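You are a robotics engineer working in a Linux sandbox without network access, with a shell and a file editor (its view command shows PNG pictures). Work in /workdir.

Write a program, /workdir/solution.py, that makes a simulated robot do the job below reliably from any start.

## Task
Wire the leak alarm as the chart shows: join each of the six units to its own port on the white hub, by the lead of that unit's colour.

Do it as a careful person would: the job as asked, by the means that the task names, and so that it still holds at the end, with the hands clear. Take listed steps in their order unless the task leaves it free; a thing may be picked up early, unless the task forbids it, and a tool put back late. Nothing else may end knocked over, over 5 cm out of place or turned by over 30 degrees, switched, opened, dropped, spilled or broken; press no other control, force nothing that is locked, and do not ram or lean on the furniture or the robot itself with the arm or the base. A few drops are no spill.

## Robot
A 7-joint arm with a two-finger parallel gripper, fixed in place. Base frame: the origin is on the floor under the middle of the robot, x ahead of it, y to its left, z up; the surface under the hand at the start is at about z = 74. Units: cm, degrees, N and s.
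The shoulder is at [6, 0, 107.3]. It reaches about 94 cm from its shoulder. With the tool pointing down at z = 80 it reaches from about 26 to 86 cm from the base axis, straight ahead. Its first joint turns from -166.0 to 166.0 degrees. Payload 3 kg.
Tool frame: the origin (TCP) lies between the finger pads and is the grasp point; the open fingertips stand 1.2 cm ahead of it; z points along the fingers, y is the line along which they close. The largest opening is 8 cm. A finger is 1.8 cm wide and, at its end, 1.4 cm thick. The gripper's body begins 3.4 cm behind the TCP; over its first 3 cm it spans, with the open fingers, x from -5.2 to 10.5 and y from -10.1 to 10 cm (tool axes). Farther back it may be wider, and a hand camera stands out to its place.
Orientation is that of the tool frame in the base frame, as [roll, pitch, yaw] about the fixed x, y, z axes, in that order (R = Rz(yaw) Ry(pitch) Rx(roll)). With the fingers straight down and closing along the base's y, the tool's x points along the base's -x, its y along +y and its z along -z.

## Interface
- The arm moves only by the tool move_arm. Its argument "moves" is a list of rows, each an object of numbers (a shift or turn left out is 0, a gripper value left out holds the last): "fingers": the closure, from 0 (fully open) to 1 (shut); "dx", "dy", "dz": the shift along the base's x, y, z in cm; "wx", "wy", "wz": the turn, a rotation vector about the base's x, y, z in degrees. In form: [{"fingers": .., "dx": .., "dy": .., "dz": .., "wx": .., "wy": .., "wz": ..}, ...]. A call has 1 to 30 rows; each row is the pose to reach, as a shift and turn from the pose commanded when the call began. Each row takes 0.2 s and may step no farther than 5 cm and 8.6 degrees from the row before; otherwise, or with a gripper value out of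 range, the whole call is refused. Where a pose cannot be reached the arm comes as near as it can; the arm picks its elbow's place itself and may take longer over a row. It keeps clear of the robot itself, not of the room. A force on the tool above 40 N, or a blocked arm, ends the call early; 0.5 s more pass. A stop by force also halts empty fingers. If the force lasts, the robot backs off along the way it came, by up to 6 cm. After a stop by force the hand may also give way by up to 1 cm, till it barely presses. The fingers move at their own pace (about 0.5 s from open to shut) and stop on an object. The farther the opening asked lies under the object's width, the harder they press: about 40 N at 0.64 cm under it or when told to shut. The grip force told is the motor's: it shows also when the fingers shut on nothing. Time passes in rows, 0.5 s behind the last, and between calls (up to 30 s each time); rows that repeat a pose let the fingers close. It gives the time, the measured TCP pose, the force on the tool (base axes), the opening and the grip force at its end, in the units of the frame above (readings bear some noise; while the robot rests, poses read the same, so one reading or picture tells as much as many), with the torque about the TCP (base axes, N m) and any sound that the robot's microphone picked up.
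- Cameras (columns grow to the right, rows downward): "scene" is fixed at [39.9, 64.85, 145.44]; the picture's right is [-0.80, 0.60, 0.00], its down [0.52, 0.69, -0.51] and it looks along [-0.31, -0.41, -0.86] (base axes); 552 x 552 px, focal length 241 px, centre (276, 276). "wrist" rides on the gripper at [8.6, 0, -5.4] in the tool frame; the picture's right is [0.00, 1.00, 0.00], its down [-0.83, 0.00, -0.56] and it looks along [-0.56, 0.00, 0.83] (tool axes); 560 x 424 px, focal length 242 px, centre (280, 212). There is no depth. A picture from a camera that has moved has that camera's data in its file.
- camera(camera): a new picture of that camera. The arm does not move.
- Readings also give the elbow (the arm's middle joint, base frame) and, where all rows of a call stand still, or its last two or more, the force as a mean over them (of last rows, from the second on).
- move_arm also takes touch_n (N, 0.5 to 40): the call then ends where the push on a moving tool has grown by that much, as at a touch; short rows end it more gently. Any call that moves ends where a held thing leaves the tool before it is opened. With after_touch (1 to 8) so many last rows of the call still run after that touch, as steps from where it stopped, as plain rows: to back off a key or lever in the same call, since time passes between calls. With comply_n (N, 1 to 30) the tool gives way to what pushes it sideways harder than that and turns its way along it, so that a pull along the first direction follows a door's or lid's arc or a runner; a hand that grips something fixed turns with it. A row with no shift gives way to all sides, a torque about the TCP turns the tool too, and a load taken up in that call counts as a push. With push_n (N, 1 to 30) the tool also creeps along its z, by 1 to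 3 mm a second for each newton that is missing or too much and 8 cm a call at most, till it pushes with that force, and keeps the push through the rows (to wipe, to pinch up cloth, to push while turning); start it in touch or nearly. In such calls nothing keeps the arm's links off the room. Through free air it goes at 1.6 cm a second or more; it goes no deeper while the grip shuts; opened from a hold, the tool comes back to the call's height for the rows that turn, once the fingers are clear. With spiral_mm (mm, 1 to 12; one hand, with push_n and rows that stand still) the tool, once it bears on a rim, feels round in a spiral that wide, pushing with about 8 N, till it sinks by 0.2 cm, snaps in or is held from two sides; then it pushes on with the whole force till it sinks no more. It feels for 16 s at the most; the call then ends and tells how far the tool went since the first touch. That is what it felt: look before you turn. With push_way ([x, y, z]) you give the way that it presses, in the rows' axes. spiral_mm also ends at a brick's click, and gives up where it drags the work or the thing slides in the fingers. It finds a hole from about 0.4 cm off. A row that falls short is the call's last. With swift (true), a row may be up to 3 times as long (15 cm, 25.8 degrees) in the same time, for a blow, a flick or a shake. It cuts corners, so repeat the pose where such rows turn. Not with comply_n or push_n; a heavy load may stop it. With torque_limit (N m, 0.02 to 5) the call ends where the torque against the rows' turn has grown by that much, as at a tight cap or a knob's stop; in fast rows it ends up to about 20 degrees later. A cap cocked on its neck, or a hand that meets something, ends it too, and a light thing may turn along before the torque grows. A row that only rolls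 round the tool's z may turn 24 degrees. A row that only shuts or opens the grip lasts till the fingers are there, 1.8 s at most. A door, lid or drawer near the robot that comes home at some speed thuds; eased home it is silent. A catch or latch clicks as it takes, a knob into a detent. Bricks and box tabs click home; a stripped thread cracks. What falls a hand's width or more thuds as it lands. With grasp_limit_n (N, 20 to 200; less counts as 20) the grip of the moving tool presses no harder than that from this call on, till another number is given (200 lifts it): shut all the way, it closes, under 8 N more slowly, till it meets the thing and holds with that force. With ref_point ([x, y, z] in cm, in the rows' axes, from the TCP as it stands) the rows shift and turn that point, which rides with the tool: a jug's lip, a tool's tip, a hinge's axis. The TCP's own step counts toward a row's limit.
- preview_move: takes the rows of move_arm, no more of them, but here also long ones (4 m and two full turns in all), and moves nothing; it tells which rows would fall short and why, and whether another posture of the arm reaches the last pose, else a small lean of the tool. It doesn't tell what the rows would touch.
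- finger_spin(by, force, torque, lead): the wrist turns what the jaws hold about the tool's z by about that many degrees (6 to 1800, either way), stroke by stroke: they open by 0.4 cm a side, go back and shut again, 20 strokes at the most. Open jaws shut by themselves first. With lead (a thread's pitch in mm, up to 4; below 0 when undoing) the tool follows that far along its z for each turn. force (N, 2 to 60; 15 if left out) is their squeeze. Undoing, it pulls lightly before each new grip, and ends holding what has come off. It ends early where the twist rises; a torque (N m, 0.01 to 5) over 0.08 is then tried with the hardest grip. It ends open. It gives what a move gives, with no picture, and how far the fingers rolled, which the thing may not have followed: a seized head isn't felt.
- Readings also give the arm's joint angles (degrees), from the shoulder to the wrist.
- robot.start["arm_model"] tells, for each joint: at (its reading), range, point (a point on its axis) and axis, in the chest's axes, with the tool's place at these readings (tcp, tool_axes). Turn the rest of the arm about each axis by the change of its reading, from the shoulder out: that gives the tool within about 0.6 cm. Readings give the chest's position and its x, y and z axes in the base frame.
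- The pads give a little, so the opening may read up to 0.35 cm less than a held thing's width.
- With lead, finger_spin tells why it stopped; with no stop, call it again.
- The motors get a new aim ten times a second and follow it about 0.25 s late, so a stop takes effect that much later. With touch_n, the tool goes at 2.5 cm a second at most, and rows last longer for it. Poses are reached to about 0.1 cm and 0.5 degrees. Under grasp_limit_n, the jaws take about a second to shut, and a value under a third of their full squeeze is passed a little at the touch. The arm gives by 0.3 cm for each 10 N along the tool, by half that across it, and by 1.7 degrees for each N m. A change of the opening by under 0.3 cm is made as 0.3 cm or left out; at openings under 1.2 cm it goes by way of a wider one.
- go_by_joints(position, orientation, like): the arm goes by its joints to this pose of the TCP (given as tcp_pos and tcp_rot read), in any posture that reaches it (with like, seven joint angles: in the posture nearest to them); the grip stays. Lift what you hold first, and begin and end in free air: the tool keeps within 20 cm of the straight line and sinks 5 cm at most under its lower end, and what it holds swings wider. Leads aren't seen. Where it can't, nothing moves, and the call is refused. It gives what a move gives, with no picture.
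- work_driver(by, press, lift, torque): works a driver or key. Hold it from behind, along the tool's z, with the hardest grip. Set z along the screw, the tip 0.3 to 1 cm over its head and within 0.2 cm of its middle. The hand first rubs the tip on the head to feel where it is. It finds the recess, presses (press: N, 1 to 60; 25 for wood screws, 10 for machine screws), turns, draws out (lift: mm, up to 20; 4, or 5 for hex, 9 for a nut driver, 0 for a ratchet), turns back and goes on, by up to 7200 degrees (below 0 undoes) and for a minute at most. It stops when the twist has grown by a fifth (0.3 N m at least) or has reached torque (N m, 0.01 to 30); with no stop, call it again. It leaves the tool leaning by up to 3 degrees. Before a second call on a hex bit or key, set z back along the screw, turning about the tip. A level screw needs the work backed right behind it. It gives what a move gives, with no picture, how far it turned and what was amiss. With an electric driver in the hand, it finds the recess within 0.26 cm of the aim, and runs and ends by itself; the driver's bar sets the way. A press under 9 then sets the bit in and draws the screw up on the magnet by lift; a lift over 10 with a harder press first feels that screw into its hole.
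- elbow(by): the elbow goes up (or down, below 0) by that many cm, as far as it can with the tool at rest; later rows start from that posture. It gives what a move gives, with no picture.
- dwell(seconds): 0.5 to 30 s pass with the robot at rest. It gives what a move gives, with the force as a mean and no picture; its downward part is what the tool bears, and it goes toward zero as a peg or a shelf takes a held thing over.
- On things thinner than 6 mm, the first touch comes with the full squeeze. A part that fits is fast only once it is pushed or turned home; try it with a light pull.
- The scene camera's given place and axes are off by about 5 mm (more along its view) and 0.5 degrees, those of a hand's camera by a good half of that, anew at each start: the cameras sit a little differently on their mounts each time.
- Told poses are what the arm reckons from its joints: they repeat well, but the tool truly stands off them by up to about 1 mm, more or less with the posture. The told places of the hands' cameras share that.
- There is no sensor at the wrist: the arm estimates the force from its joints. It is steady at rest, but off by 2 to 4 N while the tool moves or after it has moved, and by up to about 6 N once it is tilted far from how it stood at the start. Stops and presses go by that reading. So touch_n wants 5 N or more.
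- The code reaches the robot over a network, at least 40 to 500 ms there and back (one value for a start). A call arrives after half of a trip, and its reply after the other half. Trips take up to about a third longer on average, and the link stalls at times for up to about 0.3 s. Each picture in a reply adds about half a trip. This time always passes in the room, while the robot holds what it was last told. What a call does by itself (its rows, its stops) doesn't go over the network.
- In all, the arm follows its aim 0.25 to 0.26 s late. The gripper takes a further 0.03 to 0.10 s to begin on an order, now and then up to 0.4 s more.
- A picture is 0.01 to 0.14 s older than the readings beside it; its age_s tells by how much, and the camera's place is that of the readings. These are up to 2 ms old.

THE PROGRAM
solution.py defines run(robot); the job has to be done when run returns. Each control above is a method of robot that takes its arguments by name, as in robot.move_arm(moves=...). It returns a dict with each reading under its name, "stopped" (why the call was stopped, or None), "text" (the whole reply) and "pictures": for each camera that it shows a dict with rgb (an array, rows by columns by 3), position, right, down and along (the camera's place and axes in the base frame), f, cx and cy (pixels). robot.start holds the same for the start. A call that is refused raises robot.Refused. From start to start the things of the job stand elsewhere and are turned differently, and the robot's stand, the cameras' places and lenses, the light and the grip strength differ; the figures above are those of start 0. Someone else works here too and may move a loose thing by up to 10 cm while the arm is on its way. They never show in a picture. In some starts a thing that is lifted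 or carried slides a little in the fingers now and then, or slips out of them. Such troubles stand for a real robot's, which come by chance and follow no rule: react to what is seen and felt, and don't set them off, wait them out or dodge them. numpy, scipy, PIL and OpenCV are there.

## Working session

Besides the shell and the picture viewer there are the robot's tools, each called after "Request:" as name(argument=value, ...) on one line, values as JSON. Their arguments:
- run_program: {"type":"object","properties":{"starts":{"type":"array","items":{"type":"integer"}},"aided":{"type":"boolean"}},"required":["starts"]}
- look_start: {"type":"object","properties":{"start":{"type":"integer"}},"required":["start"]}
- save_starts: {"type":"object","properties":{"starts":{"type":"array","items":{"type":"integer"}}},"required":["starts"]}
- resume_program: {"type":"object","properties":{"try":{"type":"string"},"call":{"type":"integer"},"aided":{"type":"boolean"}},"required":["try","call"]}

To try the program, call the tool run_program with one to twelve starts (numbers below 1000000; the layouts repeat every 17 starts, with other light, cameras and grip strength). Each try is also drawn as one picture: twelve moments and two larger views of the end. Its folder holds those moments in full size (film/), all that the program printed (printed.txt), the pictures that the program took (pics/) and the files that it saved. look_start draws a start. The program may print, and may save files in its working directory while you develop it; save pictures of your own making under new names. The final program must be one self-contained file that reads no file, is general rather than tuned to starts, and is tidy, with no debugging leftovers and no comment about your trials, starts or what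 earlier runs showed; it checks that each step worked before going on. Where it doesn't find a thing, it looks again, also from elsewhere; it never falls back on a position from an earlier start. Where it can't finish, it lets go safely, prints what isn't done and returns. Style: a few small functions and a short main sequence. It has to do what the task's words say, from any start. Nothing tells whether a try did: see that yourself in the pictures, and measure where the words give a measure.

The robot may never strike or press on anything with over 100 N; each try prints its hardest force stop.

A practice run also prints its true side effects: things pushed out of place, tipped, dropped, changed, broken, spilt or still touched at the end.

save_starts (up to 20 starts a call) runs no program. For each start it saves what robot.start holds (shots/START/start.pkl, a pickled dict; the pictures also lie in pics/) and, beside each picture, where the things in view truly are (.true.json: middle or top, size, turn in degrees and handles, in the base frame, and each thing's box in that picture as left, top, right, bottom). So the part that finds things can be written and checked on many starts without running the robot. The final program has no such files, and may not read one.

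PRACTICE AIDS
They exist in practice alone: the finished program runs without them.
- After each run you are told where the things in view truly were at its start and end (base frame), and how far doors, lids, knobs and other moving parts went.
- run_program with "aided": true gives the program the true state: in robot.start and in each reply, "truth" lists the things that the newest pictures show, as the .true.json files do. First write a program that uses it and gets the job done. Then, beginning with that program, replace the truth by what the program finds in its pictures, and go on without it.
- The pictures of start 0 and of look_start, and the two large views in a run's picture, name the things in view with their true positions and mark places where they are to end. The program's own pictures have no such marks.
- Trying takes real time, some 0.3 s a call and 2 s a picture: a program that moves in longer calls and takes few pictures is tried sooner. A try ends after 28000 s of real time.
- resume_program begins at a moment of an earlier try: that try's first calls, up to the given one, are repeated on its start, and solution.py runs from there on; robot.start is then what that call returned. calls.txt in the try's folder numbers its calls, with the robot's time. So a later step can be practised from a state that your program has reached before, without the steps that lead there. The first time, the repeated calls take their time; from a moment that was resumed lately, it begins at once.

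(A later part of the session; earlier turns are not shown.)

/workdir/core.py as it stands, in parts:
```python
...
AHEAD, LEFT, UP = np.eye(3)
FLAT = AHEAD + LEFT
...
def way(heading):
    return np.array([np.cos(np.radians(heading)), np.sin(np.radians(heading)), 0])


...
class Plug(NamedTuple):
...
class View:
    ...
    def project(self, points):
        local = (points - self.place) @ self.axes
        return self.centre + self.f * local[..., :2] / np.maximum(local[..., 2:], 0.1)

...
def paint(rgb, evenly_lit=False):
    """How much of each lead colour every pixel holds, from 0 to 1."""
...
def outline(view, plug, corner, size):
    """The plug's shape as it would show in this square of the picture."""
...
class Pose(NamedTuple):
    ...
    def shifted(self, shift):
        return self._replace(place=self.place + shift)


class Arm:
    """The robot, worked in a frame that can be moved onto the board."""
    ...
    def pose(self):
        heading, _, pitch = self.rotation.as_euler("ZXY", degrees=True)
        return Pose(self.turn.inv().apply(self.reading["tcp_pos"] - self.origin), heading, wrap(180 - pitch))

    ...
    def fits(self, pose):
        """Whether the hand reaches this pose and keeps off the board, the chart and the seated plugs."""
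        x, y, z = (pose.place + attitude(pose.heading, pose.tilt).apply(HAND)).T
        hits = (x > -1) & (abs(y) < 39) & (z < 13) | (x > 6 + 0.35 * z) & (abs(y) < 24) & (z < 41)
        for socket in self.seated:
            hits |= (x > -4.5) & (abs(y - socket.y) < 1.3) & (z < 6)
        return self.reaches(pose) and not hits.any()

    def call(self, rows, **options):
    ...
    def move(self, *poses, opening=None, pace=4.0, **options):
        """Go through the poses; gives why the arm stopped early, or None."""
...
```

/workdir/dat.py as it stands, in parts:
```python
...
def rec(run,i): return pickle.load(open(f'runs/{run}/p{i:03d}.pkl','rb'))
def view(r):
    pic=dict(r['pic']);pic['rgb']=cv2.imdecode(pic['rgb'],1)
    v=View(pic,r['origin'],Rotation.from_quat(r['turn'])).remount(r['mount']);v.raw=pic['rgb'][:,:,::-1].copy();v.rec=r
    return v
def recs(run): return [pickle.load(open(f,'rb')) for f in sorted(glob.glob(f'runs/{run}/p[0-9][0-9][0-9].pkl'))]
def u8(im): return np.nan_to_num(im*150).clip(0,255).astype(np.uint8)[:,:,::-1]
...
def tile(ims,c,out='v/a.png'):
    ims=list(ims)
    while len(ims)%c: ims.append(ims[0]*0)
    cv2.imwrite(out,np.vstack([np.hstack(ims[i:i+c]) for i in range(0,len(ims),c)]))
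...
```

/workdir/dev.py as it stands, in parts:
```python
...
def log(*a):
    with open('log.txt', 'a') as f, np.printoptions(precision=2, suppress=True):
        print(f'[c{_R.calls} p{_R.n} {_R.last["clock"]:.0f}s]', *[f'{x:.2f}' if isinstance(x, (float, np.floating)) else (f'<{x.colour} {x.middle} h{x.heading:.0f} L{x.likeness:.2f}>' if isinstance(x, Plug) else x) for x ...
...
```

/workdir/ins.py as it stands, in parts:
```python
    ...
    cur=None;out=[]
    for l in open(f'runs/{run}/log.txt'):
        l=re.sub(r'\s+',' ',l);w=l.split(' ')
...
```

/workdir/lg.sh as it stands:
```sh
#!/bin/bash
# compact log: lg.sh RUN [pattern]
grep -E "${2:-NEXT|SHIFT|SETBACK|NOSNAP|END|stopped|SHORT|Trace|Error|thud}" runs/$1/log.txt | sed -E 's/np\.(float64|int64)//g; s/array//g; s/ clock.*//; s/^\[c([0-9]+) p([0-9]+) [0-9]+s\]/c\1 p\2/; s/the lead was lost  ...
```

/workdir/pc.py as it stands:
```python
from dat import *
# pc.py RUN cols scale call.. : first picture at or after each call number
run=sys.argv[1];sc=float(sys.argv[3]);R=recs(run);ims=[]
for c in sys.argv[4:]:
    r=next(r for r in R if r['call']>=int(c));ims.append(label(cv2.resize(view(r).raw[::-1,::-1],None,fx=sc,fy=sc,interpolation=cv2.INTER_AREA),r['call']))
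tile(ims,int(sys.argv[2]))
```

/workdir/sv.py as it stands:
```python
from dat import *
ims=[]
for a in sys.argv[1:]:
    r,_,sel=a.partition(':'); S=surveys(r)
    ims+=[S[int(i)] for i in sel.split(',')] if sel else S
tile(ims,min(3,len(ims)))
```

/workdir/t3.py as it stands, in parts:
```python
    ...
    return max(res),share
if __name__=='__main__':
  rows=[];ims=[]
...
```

```bash
cd /workdir && ./lg.sh 018_start0 '' 105 | awk 'NR>44'; python ins.py 018_start0; python sv.py 018_start0:0,1,2,3,4,5,6,7,11
```

```text
c564 p153 SHORT [-22. -11.6 4.9 180.3 -25.4 ] [-0.0 0.0 6.6 0.0 0.1 ] [164.7, -15.5, -136.6, 156.3, 9.2, 
c565 p153 SHORT [-22. -11.6 2.7 180.3 -25.3] [-0.1 -0.0 8.3 -0.0 0.1] [164.2, -16.5, -136.6, 156.2, 8.6, 
c566 p153 . let_go heard: thud
c574 p156 NEXT red unit <[-17.0 -13.8] h60 L1.1> [-12. -14.9] [-16.1 -2.2]
c578 p158 SHIFT red [-17.0 -13.5] [-20.4 -17.6 1.2] 15 0 6 [-23.5 -11.7 0. ] [-16.1 -1.2 0. ]
c597 p161 NEXT red unit <[-16.1 -12.] h40 L1.1> [-12. -14.9] [-16.1 -2.2]
c601 p163 SHIFT red [-16.0 -11.7] [-22.4 -13.1 1.2] -30 0 5 [-23.5 -11.7 0. ] [-16.1 -1.2 0. ]
c620 p166 NEXT red unit <[-13.9 -4.0] h80 L1.1> [-12. -14.9] [-16.1 -2.2]
c646 p172 NEXT red port <[-13.7 0.4] h120 L1.1> [-12. -4.2] [-16.1 -2.2]
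c650 p174 SHIFT red [-13.8 0.5] [-14.6 -4.9 1.2] 15 0 5 [-16.1 -2.2 0. ] [-16.1 -2.2 0. ]
c666 p177 NEXT red port <[-17.8 3.3] h20 L1.1> [-12. -4.2] [-16.1 -2.2]
c689 p183 NEXT green unit <[-17.0 -29.1] h60 L1.1> [-12. 22.5] [-16.1 -1.2 ]
c714 p189 NEXT green port <[-20.6 -10.9] h140 L0.7> [-12. 7.] [-16.1 -1.2 ]
c718 p191 SHIFT green [-19.3 -11.9] [-22.0 -9.2 1.2] -45 0 4 [-16.1 -1.2 0. ] [-16.1 -1.2 0. ]
c734 p194 NEXT green port <[-16.4 -1.2] h10 L1.1> [-12. 7.] [-16.1 -1.2 ]
c756 p200 END 10 35
== 018_start0
c144 yellow unit sh1.00 true -0.21 -0.05 0.03 1 -1 touch -0.75 | x -0.27 0.17 yz 0.18 -0.07 OK
c167 yellow port sh1.00 true -0.17 0.06 -0.02 1 0 touch -0.46 | x -0.29 0.17 yz 0.12 -0.09 OK
c241 black unit sh1.00 true  touch -0.58 | x -0.32 -0.20 -0.16 -0.16 yz 0.41 -0.03 FAIL
c274 black unit sh1.00 true  touch -0.40 | x -0.32 -0.23 -0.23 -0.21 yz 0.40 0.08 FAIL
c307 black unit sh1.00 true  touch -0.33 | x 0.05 0.30 yz 0.10 0.03 OK
c449 blue unit sh1.00 true 0.06 0.00 -0.03 1 2 touch -0.78 | x -0.59 -0.06 yz 0.14 -0.04 OK
c633 red unit sh1.00 true 0.14 -0.06 0.02 -1 0 touch -0.79 | x -0.47 0.04 yz 0.08 -0.12 OK
c676 red port sh1.00 true -0.14 -0.03 0.04 -180 0 touch -0.50 | x -0.14 0.09 yz 0.11 -0.10 OK
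n 12 first push 4 min share 1.00 mean true [-0.05 -0.01  0.02]
```

View /workdir/v/a.png

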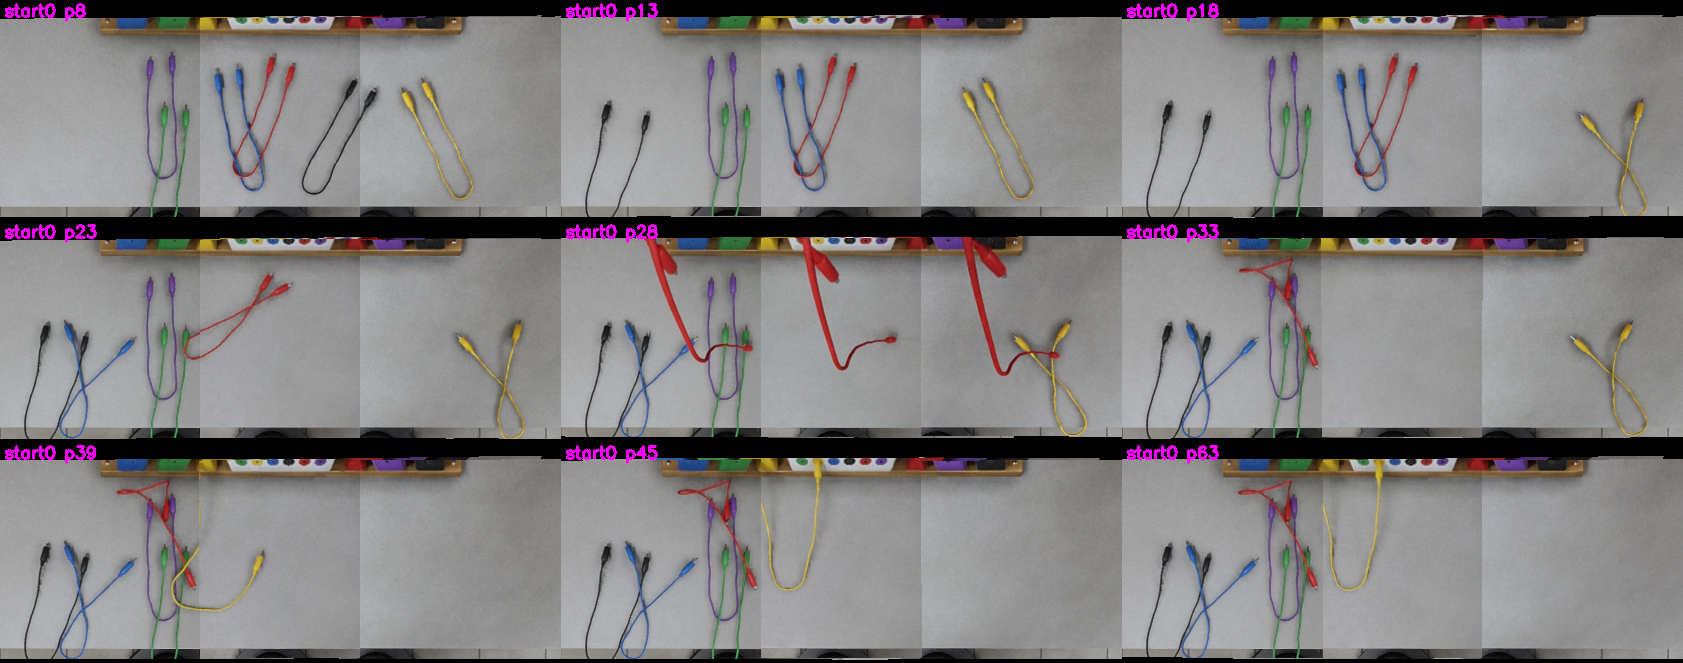

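```bash
cd /workdir && grep -E '^\[c(24[1-7]|27[4-9]|280|30[7-9]|31[01]) ' runs/018_start0/log.txt | sed -E 's/ +/ /g' | cut -c1-150; grep -E ' top <black| hover' runs/018_start0/log.txt | grep -A1 'top <black' | sed -E 's/ +/ /g' | cut -c1-100; python ins.py 018_start5 018_start13 018_start4 018_start6 018_start12 | grep -E '==|FAIL|^n|x \S+ \S+ \S+ .*yz' | grep -v -E 'x \S+ \S+ yz'; python pc.py 018_start0 4 0.7 232 234 241 247
```

```text
[c241 p69 602s] pre unit 1.00 [ -2.3 -29.98 5.77]
[c242 p69 605s] touch [-0.58 0.1 0.05]
[c243 p69 606s] push 18 [ -2.62 -29.91 5.82] [-16.41 6.63 6. ] 1.09 False
[c244 p69 608s] push 30 [ -2.5 -29.95 5.79] [-30.2 10.8 9. ] 1.12 False
[c245 p69 625s] . insert the tool went since the first touch: [-0.25, 0.29, -0.08]
[c245 p69 625s] push 30 5 [ -2.46 -29.56 5.72] [-10.88 -7.64 -2. ] 1.12 False
[c246 p69 627s] push 30 [ -2.46 -29.57 5.74] [-29.7 -1.72 2.5 ] 1.12 False
[c247 p70 627s] NOSNAP
[c274 p76 705s] pre unit 1.00 [ -2.25 -29.98 5.79]
[c275 p76 708s] touch [-0.4 0.12 0.13]
[c276 p76 709s] push 18 [ -2.57 -29.91 5.89] [-17.61 6.7 7.1 ] 1.09 False
[c277 p76 711s] push 30 [ -2.48 -29.93 5.86] [-29.14 9.88 9.3 ] 1.12 False
[c278 p76 728s] . insert the tool went since the first touch: [-0.22, 0.26, 0.0]
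[c278 p76 728s] push 30 5 [ -2.48 -29.58 5.85] [-4.59 -9.27 -6.3 ] 1.12 False
[c279 p76 730s] push 30 [ -2.46 -29.58 5.87] [-28.92 -3.77 -0.3 ] 1.12 False
[c280 p77 730s] NOSNAP
[c307 p83 805s] pre unit 1.00 [ -2.29 -29.98 5.8 ]
[c308 p83 809s] touch [-0.33 0.1 0.08]
[c309 p83 810s] push 18 [ -2.24 -29.9 5.81] [-16.48 7.27 5.9 ] 1.09 False
[c310 p83 812s] . insert heard: snap
[c310 p83 812s] push 30 [ -1.99 -29.88 5.83] [-29.63 9.24 8.9 ] 1.09 True
[c29 p12 50s] top <black [-10.5 -14.13 0.6 ] h-28 L1.15> 0.00 True
[c31 p13 54s] hover 0.93 0
--
[c230 p67 556s] top <black [-15.29 47. 0.6 ] h-11 L1.20> 0.00 True
[c232 p68 559s] hover 0.87 2
[c262 p74 659s] top <black [-12.08 -29.19 0.6 ] h-46 L1.15> 0.00 True
[c264 p75 663s] hover 0.90 2
[c295 p81 761s] top <black [-12.11 -29.22 0.6 ] h-41 L1.18> 0.00 True
[c297 p82 764s] hover 0.83 20
[c322 p87 835s] top <black [-15.73 -8.29 0.6 ] h59 L1.06> 0.00 True
[c324 p88 839s] hover 0.88 2
== 018_start5
n 12 first push 8 min share 1.00 mean true [ 0.04 -0.12 -0.02]
== 018_start13
n 12 first push 9 min share 1.00 mean true [-0.09 -0.04 -0.03]
== 018_start4
n 12 first push 6 min share 1.00 mean true [ 0.12 -0.13 -0.  ]
== 018_start6
c326 yellow unit sh1.00 true -0.23 0.02 0.11 1 4 touch -1.27 | x -1.26 -1.23 -0.64 -0.55 yz -0.07 -0.37 FAIL
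c407 green unit sh1.00 true -0.20 0.00 -0.13 -1 1 touch -0.74 | x -0.36 -0.29 0.12 yz -0.20 0.09 OK
n 13 first push 3 min share 1.00 mean true [-0.04  0.01  0.03]
== 018_start12
n 12 first push 8 min share 1.00 mean true [-0.06 -0.02 -0.02]
```

View /workdir/v/a.png

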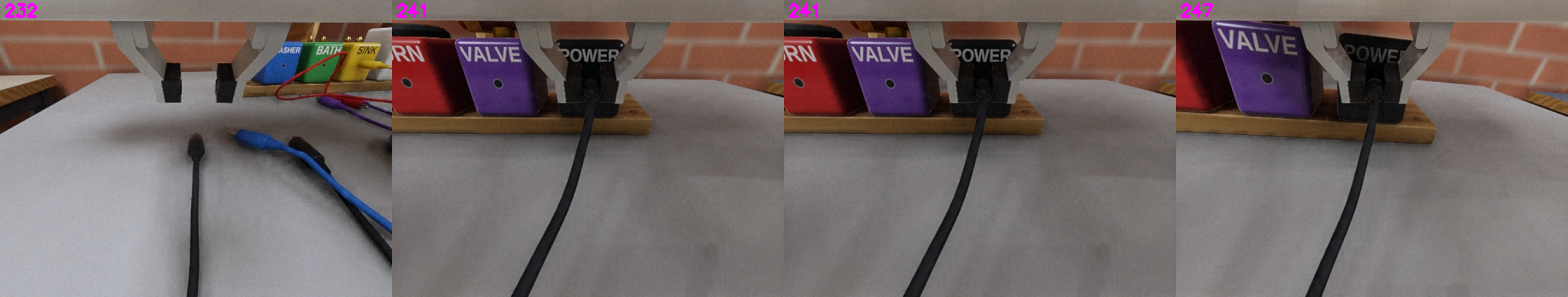

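```bash
cd /workdir && cat > t5.py <<'EOF'
from dat import *
from t3 import true_plugs as tp
def hovers(runs,want=None):
    for run in runs:
        R=recs(run);nexts=[(int(l.split()[0][2:]),l.split()[4]) for l in open(f'runs/{run}/log.txt') if ' NEXT ' in l]
        for r in R:
            if not r['tag'].startswith('pick'): continue
            col=[c for n,c in nexts if n<=r['call']][-1]
            if want and col!=want: continue
            turn=Rotation.from_quat(r['turn']);tcp=turn.inv().apply(np.array(r['state']['tcp_pos'])-r['origin'])
            h=(turn.inv()*Rotation.from_euler('xyz',r['state']['tcp_rot'],degrees=True)).as_euler('ZXY',degrees=True)[0]
            if abs(tcp[2]-5.55)>.3: continue
            p=Plug(col,tcp*FLAT+.8*way(h)+.6*UP,h);T=[t for t in tp(r) if np.linalg.norm((t[1]-p.middle)*FLAT)<1]
            yield run,r,view(r),p,(abs(T[0][3]) if T else None)
def fit(view,plug,share_of):
    corner = view.project(plug.middle).round().astype(int) - [32, 38]
    crop = view.rgb[corner[1] - 8:corner[1] + 72, corner[0] - 8:corner[0] + 72]
    share=share_of(crop).astype(np.float32);fits=[]
    for dip in range(-4, 25, 2):
        mask = outline(view, plug._replace(dip=dip), corner, 64)
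        edges = cv2.GaussianBlur(mask, (0, 0), 0.7) - cv2.GaussianBlur(mask, (0, 0), 3)
        fits.append((cv2.matchTemplate(share, edges / np.linalg.norm(edges), cv2.TM_CCORR).max(), dip))
    return max(fits)[1],crop
def logdark(c):
    v=cv2.GaussianBlur(c.max(axis=2),(0,0),.6);return -np.log(np.clip(v,np.percentile(v,4),np.median(v)))
def lindark(c):
    v=cv2.GaussianBlur(c.max(axis=2),(0,0),.6);return -np.clip(v,np.percentile(v,4),np.median(v))
if __name__=='__main__':
    ims=[]
    for run,r,v,p,td in hovers([x[5:] for x in sorted(glob.glob('runs/01[78]_*'))],'black'):
        a,crop=fit(v,p,lambda c:paint(c,True)['black']);b,_=fit(v,p,logdark);d,_=fit(v,p,lindark)
        im=np.ascontiguousarray(cv2.resize(u8(crop*1.5)[::-1,::-1][5:75,15:65],None,fx=2,fy=2));cv2.putText(im,f'{a} {b} {d}',(2,12),0,.42,(0,0,255),1);cv2.putText(im,f'{"?" if td is None else int(td)}',(2,134),0,.42,(255,0,0),1);ims.append(im)
    tile(ims,16)
EOF
python t5.py
cat > rk.py <<'EOF'

def run(robot):
    arm=Arm(robot)
    import json
    arm.origin=np.array(ORIGIN);arm.turn=Rotation.from_quat(QUAT);arm.shoulder=np.array(SHOULDER)
    start=arm.pose
    def show(t): log(t,arm.pose.place-start.place,arm.pose.tilt,arm.pose.heading,arm.turn.inv().apply(arm.reading['ft_force']),arm.snapped)
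    ahead=arm.turn.apply(AHEAD).tolist()
    arm.move(start.shifted(2.7*AHEAD),touch_n=7,pace=.2);show('touch')
    arm.call([{}]*5,push_way=ahead,push_n=18);show('18')
    for o in (dict(push_n=30,spiral_mm=5),dict(push_n=20,comply_n=3),dict(push_n=30,comply_n=3),dict(push_n=30,comply_n=2)):
        if not arm.snapped: arm.call([{}]*8,push_way=ahead,**o);show(o)
EOF
cat > frame.py <<'EOF'
from dat import *
r=rec(sys.argv[1],12);print(f"\nORIGIN={r['origin'].tolist()};QUAT={r['turn'].tolist()};SHOULDER={r['shoulder'].tolist()};MOUNT={r['mount'].tolist()}")
EOF
(cat core.py job.py; python frame.py 018_start6; cat rk.py dev.py) > solution.py; python -c "import solution"; grep -E '^\[c3(1[7-9]|2[0-9]|3[0-2]) ' runs/018_start6/log.txt | sed -E 's/ +/ /g' | cut -c1-130
```

```text
[c317 p83 725s] hover 0.95 10 <yellow [-15.47 -40.67 0.81] h17 L-12.00>
[c320 p83 730s] take 0.04 1.10 42.10
[c326 p84 764s] pre unit 1.00 [-2.22 14.98 5.86] <yellow [-0.23 0.02 0.11] h1 L4.00>
[c327 p84 767s] touch [-1.27 0.02 0.05]
[c328 p84 768s] push 18 [-3.48 15.02 5.91] [-19.73 -2.05 6. ] 1.10 False
[c329 p84 770s] push 30 [-3.45 15.03 5.76] [-29.98 -3.82 4.5 ] 1.10 False
[c330 p84 775s] . insert the tool went since the first touch: [0.54, 0.32, -0.29]
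[c330 p84 775s] push 30 5 [-2.86 14.88 5.47] [-2.47 -1.06 1.3 ] 1.10 False
[c331 p84 776s] push 30 [-2.77 14.91 5.49] [-29.77 -5.16 8.9 ] 1.10 False
[c332 p85 776s] NOSNAP <yellow [-2.33 14.96 4.61] h2 L6.00>
```

View /workdir/v/a.png

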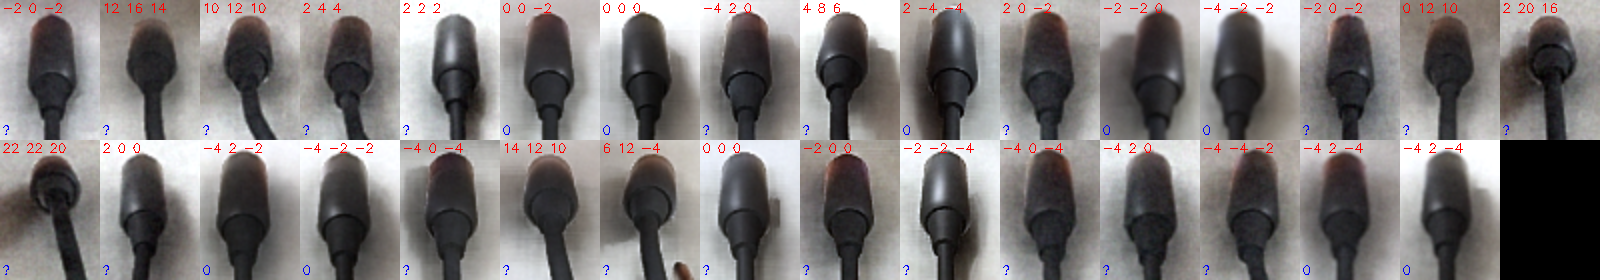

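Request:
resume_program(try="018_start6", call=325, aided=true)

```text
start 6: the program ran to its end; ended at 775 s after 3 calls; force stops 0; side effects: leak yellow lead b is still touched; picture: runs/019_start6/film.png
truly, at the start (base frame, cm): blue lead middle [25.8, 51.7, 74.3]; yellow lead middle [55.5, 14.8, 74.2]; yellow plug middle [58.2, 27.8, 74.6], turned -21.0 degrees; yellow plug middle [62.3, 26.2, 74.6], turned -21.0 degrees; red lead middle [40.9, 39.0, 74.2]; red plug middle [43.9, 51.6, 74.6], turned -23.0 degrees; red plug middle [48.0, 49.9, 74.6], turned -23.0 degrees; black lead middle [50.9, 27.2, 74.2]; black plug middle [55.1, 39.5, 74.6], turned -29.0 degrees; black plug middle [58.9, 37.4, 74.6], turned -29.0 degrees
truly, at the end (base frame, cm): blue lead middle [31.2, 60.8, 76.3]; green lead middle [58.4, 7.7, 74.3]; green plug middle [72.7, 11.0, 74.6], turned -58.0 degrees; yellow lead middle [28.4, 57.3, 75.0]; yellow plug middle [39.1, 67.3, 78.8], turned -44.0 degrees; red lead middle [48.1, 40.7, 76.0]; purple lead middle [51.4, 38.2, 76.1]; black lead middle [53.6, 38.4, 76.0]
```

```bash
cd /workdir && cat runs/019_start6/log.txt | sed -E 's/ +/ /g' | cut -c1-150; cat > t6.py <<'EOF'
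from t5 import *
def logmin(c):
    v=cv2.GaussianBlur(c.min(axis=2),(0,0),.6);return -np.log(np.clip(v,max(np.percentile(v,4),.05),np.median(v)))
def logmin2(c):
    v=cv2.GaussianBlur(c.min(axis=2),(0,0),.6);lo,hi=np.percentile(v,[8,50]);return -np.log(np.clip(v,lo,hi)+.15)
E={}
for run,r,v,p,td in hovers([x[5:] for x in sorted(glob.glob('runs/01[78]_*'))]):
    if td is None: continue
    E.setdefault(p.colour,[]).append([fit(v,p,f)[0]-td for f in (lambda c:paint(c,True)[p.colour],logmin,logmin2)]+[td])
for k,e in E.items():
    e=np.array(e);print(k,len(e),'mean',e[:,:3].mean(0),'sd',e[:,:3].std(0),'max',abs(e[:,:3]).max(0),'tilted mean',e[e[:,3]>4,:3].mean(0) if (e[:,3]>4).any() else '')
EOF
python t6.py
```

```text
[c1 p0 767s] touch [ 1.16 0.01 -0.02] 25.10 -0.06 [-2.47 0.21 2.2 ] False
[c2 p0 768s] 18 [ 1.17 0.04 -0.03] 24.80 -0.14 [-17.82 -2.55 5.3 ] False
[c3 p0 775s] . run the tool went since the first touch: [1.15, 1.02, -0.12] heard: snap
[c3 p0 775s] {'push_n': 30, 'spiral_mm': 5} [ 2.73 -0.06 -0.17] 20.40 1.10 [-1.34 -0.21 2.3 ] True
yellow 33 mean [-2.03 -3.79 -4.09] sd [1.47 3.22 2.71] max [ 4 12 10] tilted mean [-1.9 -6.7 -6.1]
blue 32 mean [ 0.88  0.88 -0.81] sd [1.87 3.18 3.18] max [ 4  7 10] tilted mean [ 1.8  0.4 -2. ]
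red 26 mean [-0.96 -1.19 -1.42] sd [1.53 2.35 2.32] max [4 6 6] tilted mean [-1.67 -2.33 -2.33]
purple 24 mean [ 0.71 -1.21 -1.88] sd [1.84 3.97 3.42] max [4 8 7] tilted mean [-1. -7. -7.]
green 69 mean [ 1.04 -4.14 -4.49] sd [1.24 3.22 3.36] max [ 4 13 13] tilted mean [ 1.17 -5.66 -6.  ]
black 9 mean [-2.22 -0.44 -0.44] sd [2.2  2.06 2.06] max [4 4 4] tilted mean 
```

```bash
cd /workdir && sed -i 's/for o in (dict(push_n=30,spiral_mm=5),dict(push_n=20,comply_n=3)/for o in (dict(push_n=30),dict(push_n=20,comply_n=3)/' rk.py && (cat core.py job.py; python frame.py 018_start0; cat rk.py dev.py) > solution.py; for s in 5 13 4 6 12; do echo == $s; ./lg.sh 018_start$s 'PARK|SHIFT|SETBACK|NOSNAP|END|stopped|SHORT|thud|REPRESS|REFUSED' 100; done
```

```text
== 5
c29 p12 NEXT blue PARK <[-4.6 5.1] h-10 L1.1> [-16.1 47.1 ] [-16.1 36.6 ]
c51 p17 NEXT black PARK <[ -5.2 -13.6] h20 L1.0> [-16.1 -51.6 ] [-16.1 -41.1 ]
c120 p34 NEXT yellow PARK <[-16.9 -27.1] h30 L1.1> [-16.1 42.9 ] [-16.1 54.4]
c362 p95 SHIFT blue [-14.0 20.4] [-18.4 22.6 1.2] -30 0 3 [-16.1 38.7 0. ] [-16.1 38.7 0. ]
c398 p103 REPRESS
c414 p107 END 12 15
== 13
c27 p11 NEXT green PARK <[-18.7 28.3] h0 L1.1> [-16.1 -48.4] [-16.1 -37.9]
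c49 p16 NEXT green PARK <[-17.9 -37.8] h50 L1.1> [-16.1 -48.4] [-16.1 -37.9]
c71 p21 NEXT black PARK <[ -5.5 -25.0] h20 L1.1> [-17.2 47.1] [-17.2 36.6]
c93 p26 NEXT yellow PARK <[-16.9 -24.] h-20 L1.1> [-13. -43.2] [-16.1 -54.7]
c115 p31 NEXT black PARK <[-16.3 47.1] h10 L1.1> [-13. -39.] [-16.1 -28.5 ]
c141 p38 SHIFT red [-3.0 0.9] [-11.8 0.4 1.2] -60 0 12 [-17.2 47.1 0. ] [-17.2 36.6 0. ]
c189 p49 SHIFT red [-16.5 -20.3] [-17.9 -24.3 1.2] 45 0 3 [-16.1 -22.2 0. ] [-16.1 -22.2 0. ]
c221 p55 . travel stopped in row 8: the force on the tool passed its limit at 48 N (the readings are
c472 p121 END 12 18
== 4
c75 p23 NEXT yellow PARK <[-18.5 -31.8] h-10 L1.1> [-16.1 -47.4 ] [-16.1 -36.9 ]
c146 p40 NEXT green PARK <[-18.1 32.2] h0 L1.1> [-13. -40.0] [-16.1 -28.5 ]
c168 p45 NEXT blue PARK <[-11.0 8.5] h-20 L1.1> [-16.1 39.7] [-16.1 29.2]
c387 p101 END 12 14
== 6
c31 p13 NEXT yellow PARK <[-14.0 -30.6] h20 L1.1> [-16.1 -47.4 ] [-16.1 -36.9 ]
c53 p18 NEXT red PARK <[-7. -3.6] h20 L1.1> [-17.2 47.1] [-17.2 36.6]
c221 p59 NEXT yellow PARK <[-15.2 -47.5] h10 L1.1> [-16.1 -40.0] [-16.1 -29.5]
c243 p64 NEXT green PARK <[-7.7 31.5] h40 L1.0> [-20.3 -37.9] [-16.1 -49.5 ]
c332 p85 NOSNAP <[-2.3 14.9 4.6] h2 L6.0>
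c450 p115 END 12 16
== 12
c27 p11 NEXT green PARK <[-11.6 31.0] h-20 L1.1> [-16.1 47.1 ] [-16.1 36.6 ]
c49 p16 NEXT yellow PARK <[ -6.4 -37.6] h-20 L1.1> [-16.1 -47.4 ] [-16.1 -36.9 ]
c71 p21 NEXT purple PARK <[-13.9 15.1] h10 L1.1> [-16.1 -43.2 ] [-16.1 -54.7]
c187 p50 NEXT red PARK <[-6.1 -7.9] h30 L1.1> [-16.1 39.7] [-16.1 29.2]
c407 p106 END 12 15
```

Request:
resume_program(try="018_start0", call=240, aided=true)

```text
start 0: the program ran to its end; ended at 615 s after 6 calls; force stops 0; side effects: leak black lead a is still touched; picture: runs/020_start0/film.png
truly, at the start (base frame, cm): blue lead middle [33.4, 37.2, 74.5]; blue plug middle [38.7, 49.3, 74.6], turned -37.0 degrees; blue plug middle [42.4, 47.0, 74.6], turned -39.0 degrees; green lead middle [17.6, 42.3, 74.2]; green plug middle [26.3, 52.2, 74.6], turned -47.0 degrees; green plug middle [29.0, 48.9, 74.6], turned -45.0 degrees; yellow lead middle [60.7, 6.9, 74.2]; yellow plug middle [62.9, 20.0, 74.6], turned -19.0 degrees; yellow plug middle [67.1, 18.5, 74.6], turned -19.0 degrees; red lead middle [37.6, 36.5, 74.3]; red plug middle [48.3, 44.1, 74.6], turned -60.0 degrees; red plug middle [49.8, 40.1, 74.6], turned -61.0 degrees; purple lead middle [23.9, 50.3, 74.2]; purple plug middle [30.8, 60.8, 74.6], turned -49.0 degrees; purple plug middle [34.5, 58.3, 74.6], turned -42.0 degrees; black lead middle [44.9, 23.7, 74.2]
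truly, at the end (base frame, cm): blue lead middle [6.8, 55.3, 74.4]; blue plug middle [19.7, 56.0, 74.6], turned -91.0 degrees; blue plug middle [14.1, 65.2, 74.8], turned -22.0 degrees; green lead middle [17.6, 42.4, 74.2]; green plug middle [26.3, 52.3, 74.6], turned -47.0 degrees; green plug middle [29.0, 49.0, 74.6], turned -50.0 degrees; yellow lead middle [37.3, 44.5, 75.9]; yellow plug middle [42.6, 56.7, 78.8], turned -45.0 degrees; yellow plug middle [50.2, 49.1, 78.8], turned -45.0 degrees; red lead middle [31.2, 60.3, 76.6]; red plug middle [32.7, 58.3, 74.6], turned 133.0 degrees; red plug middle [26.8, 45.4, 74.8], turned -12.0 degrees; purple lead middle [23.9, 50.3, 74.2]; purple plug middle [30.8, 60.9, 74.6], turned -49.0 degrees; purple plug middle [34.6, 58.3, 74.6], turned -42.0 degrees; black lead middle [56.9, 18.8, 76.0]
```

```bash
cd /workdir
cat runs/020_start0/log.txt | sed -E 's/ +/ /g' | cut -c1-150; grep -E '^\[c(21[0-9]|22[0-4]) ' runs/018_start13/log.txt | sed -E 's/ +/ /g' | cut -c1-150; grep -h -E ' gap ' runs/018_start{5,13,4,6,12}/log.txt | awk '{printf "%s/%s:%s ", substr($5,1,3), substr($6,1,1), $7} NR%12==0{print ""}'; grep -B1 REPRESS runs/018_start5/log.txt | cut -c1-150
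```

```text
[c1 p0 604s] touch [1.27 0.06 0.07] 25.10 0.06 [ 0. -0.14 2.7 ] False
[c2 p0 606s] 18 [1.58 0.02 0.06] 24.90 0.78 [-15.91 6.14 4.9 ] False
[c3 p0 608s] {'push_n': 30} [1.64 0. 0.05] 24.70 0.83 [-30.13 11.72 8.3 ] False
[c4 p0 611s] {'push_n': 20, 'comply_n': 3} [1.65 0.02 0.05] 24.70 0.54 [-22.42 4.44 2.7 ] False
[c5 p0 613s] {'push_n': 30, 'comply_n': 3} [1.65 0.03 0.06] 24.50 0.34 [-29.63 4.15 3.8 ] False
[c6 p0 615s] {'push_n': 30, 'comply_n': 2} [1.66 0.04 0.06] 24.50 0.34 [-29.56 4.22 3.8 ] False
[c212 p54 561s] take 0.01 1.09 35.40
[c215 p55 569s] pre port 1.00 [-2.23 -4.2 5.82] <red [-0.14 -0.06 -0.07] h178 L1.00>
[c216 p55 572s] touch [-0.47 0.04 -0.03]
[c217 p55 574s] . insert heard: snap
[c217 p55 574s] push 18 [-2.14 -4.15 5.78] [-18.1 -0.13 2.2 ] 1.09 True
[c221 p55 581s] . travel stopped in row 8: the force on the tool passed its limit at 48 N (the readings are from after the stop); the c
yel/u:0.10 gre/u:-0.00 blu/u:-0.00 red/p:0.75 bla/p:-0.00 pur/p:0.10 yel/p:0.15 gre/p:0.05 blu/p:0.10 red/u:0.05 bla/u:-0.15 pur/u:0.05 
blu/u:-0.00 yel/u:0.10 gre/u:-0.00 red/p:0.15 pur/p:0.05 blu/p:0.05 yel/p:0.15 bla/p:-0.00 gre/p:0.10 red/u:0.15 pur/u:0.10 bla/u:0.05 
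gre/u:-0.05 yel/u:0.05 blu/u:-0.10 red/p:0.30 bla/p:-0.40 pur/p:0.05 gre/p:-0.00 yel/p:0.05 blu/p:-0.00 red/u:0.10 bla/u:0.10 pur/u:0.05 
blu/u:-0.05 yel/u:0.05 gre/u:-0.00 bla/p:-0.05 red/p:0.10 pur/p:0.05 blu/p:0.05 yel/p:0.05 gre/p:-0.00 bla/u:-0.05 red/u:0.05 pur/u:0.05 
blu/u:0.05 gre/u:0.05 yel/u:0.15 blu/p:0.05 gre/p:0.05 bla/p:-0.00 red/p:0.20 pur/p:0.05 yel/p:0.05 bla/u:-0.05 red/u:-0.00 pur/u:-0.05 
[c398 p103 955s] gap red port 0.75 <red [-1.39 -4.28  4.78] h-3 L1.00>
[c398 p103 955s] REPRESS
```

```bash
cd /workdir && python pc.py 018_start13 4 0.75 208 215 222 224; python - <<'EOF'
from dat import *
for r in recs('018_start13'):
    if r['call']==222: print(r['state']['text'][:900])
EOF
```

```text
clock: 580.7
tcp_pos: [47.19, 42.37, 92.28]
tcp_rot: [178.2, 8.6, -133.5]
ft_force: [-4.4, 8.4, -8.8]
ft_torque: [-0.11, 0.26, 0.06]
gripper_width: 0.99
finger_force: 0.1
joint angles: [56.7, 15.7, -11.0, 124.6, 9.1, 31.7, -7.8]
elbow: [16.32, 12.81, 135.5]
joints allow a turn about the tool's z of: [160.0, -240.0]
chest position: [-0.02, 0.04, 107.3]
chest axes: [[1.0, 0.0, 0.0], [0.0, 1.0, -0.0003], [0.0, 0.0003, 1.0]]
stops so far: 1, the hardest at 48 N
stopped in row 8: the force on the tool passed its limit at 48 N (the readings are from after the stop); the commanded pose is now the measured one
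```

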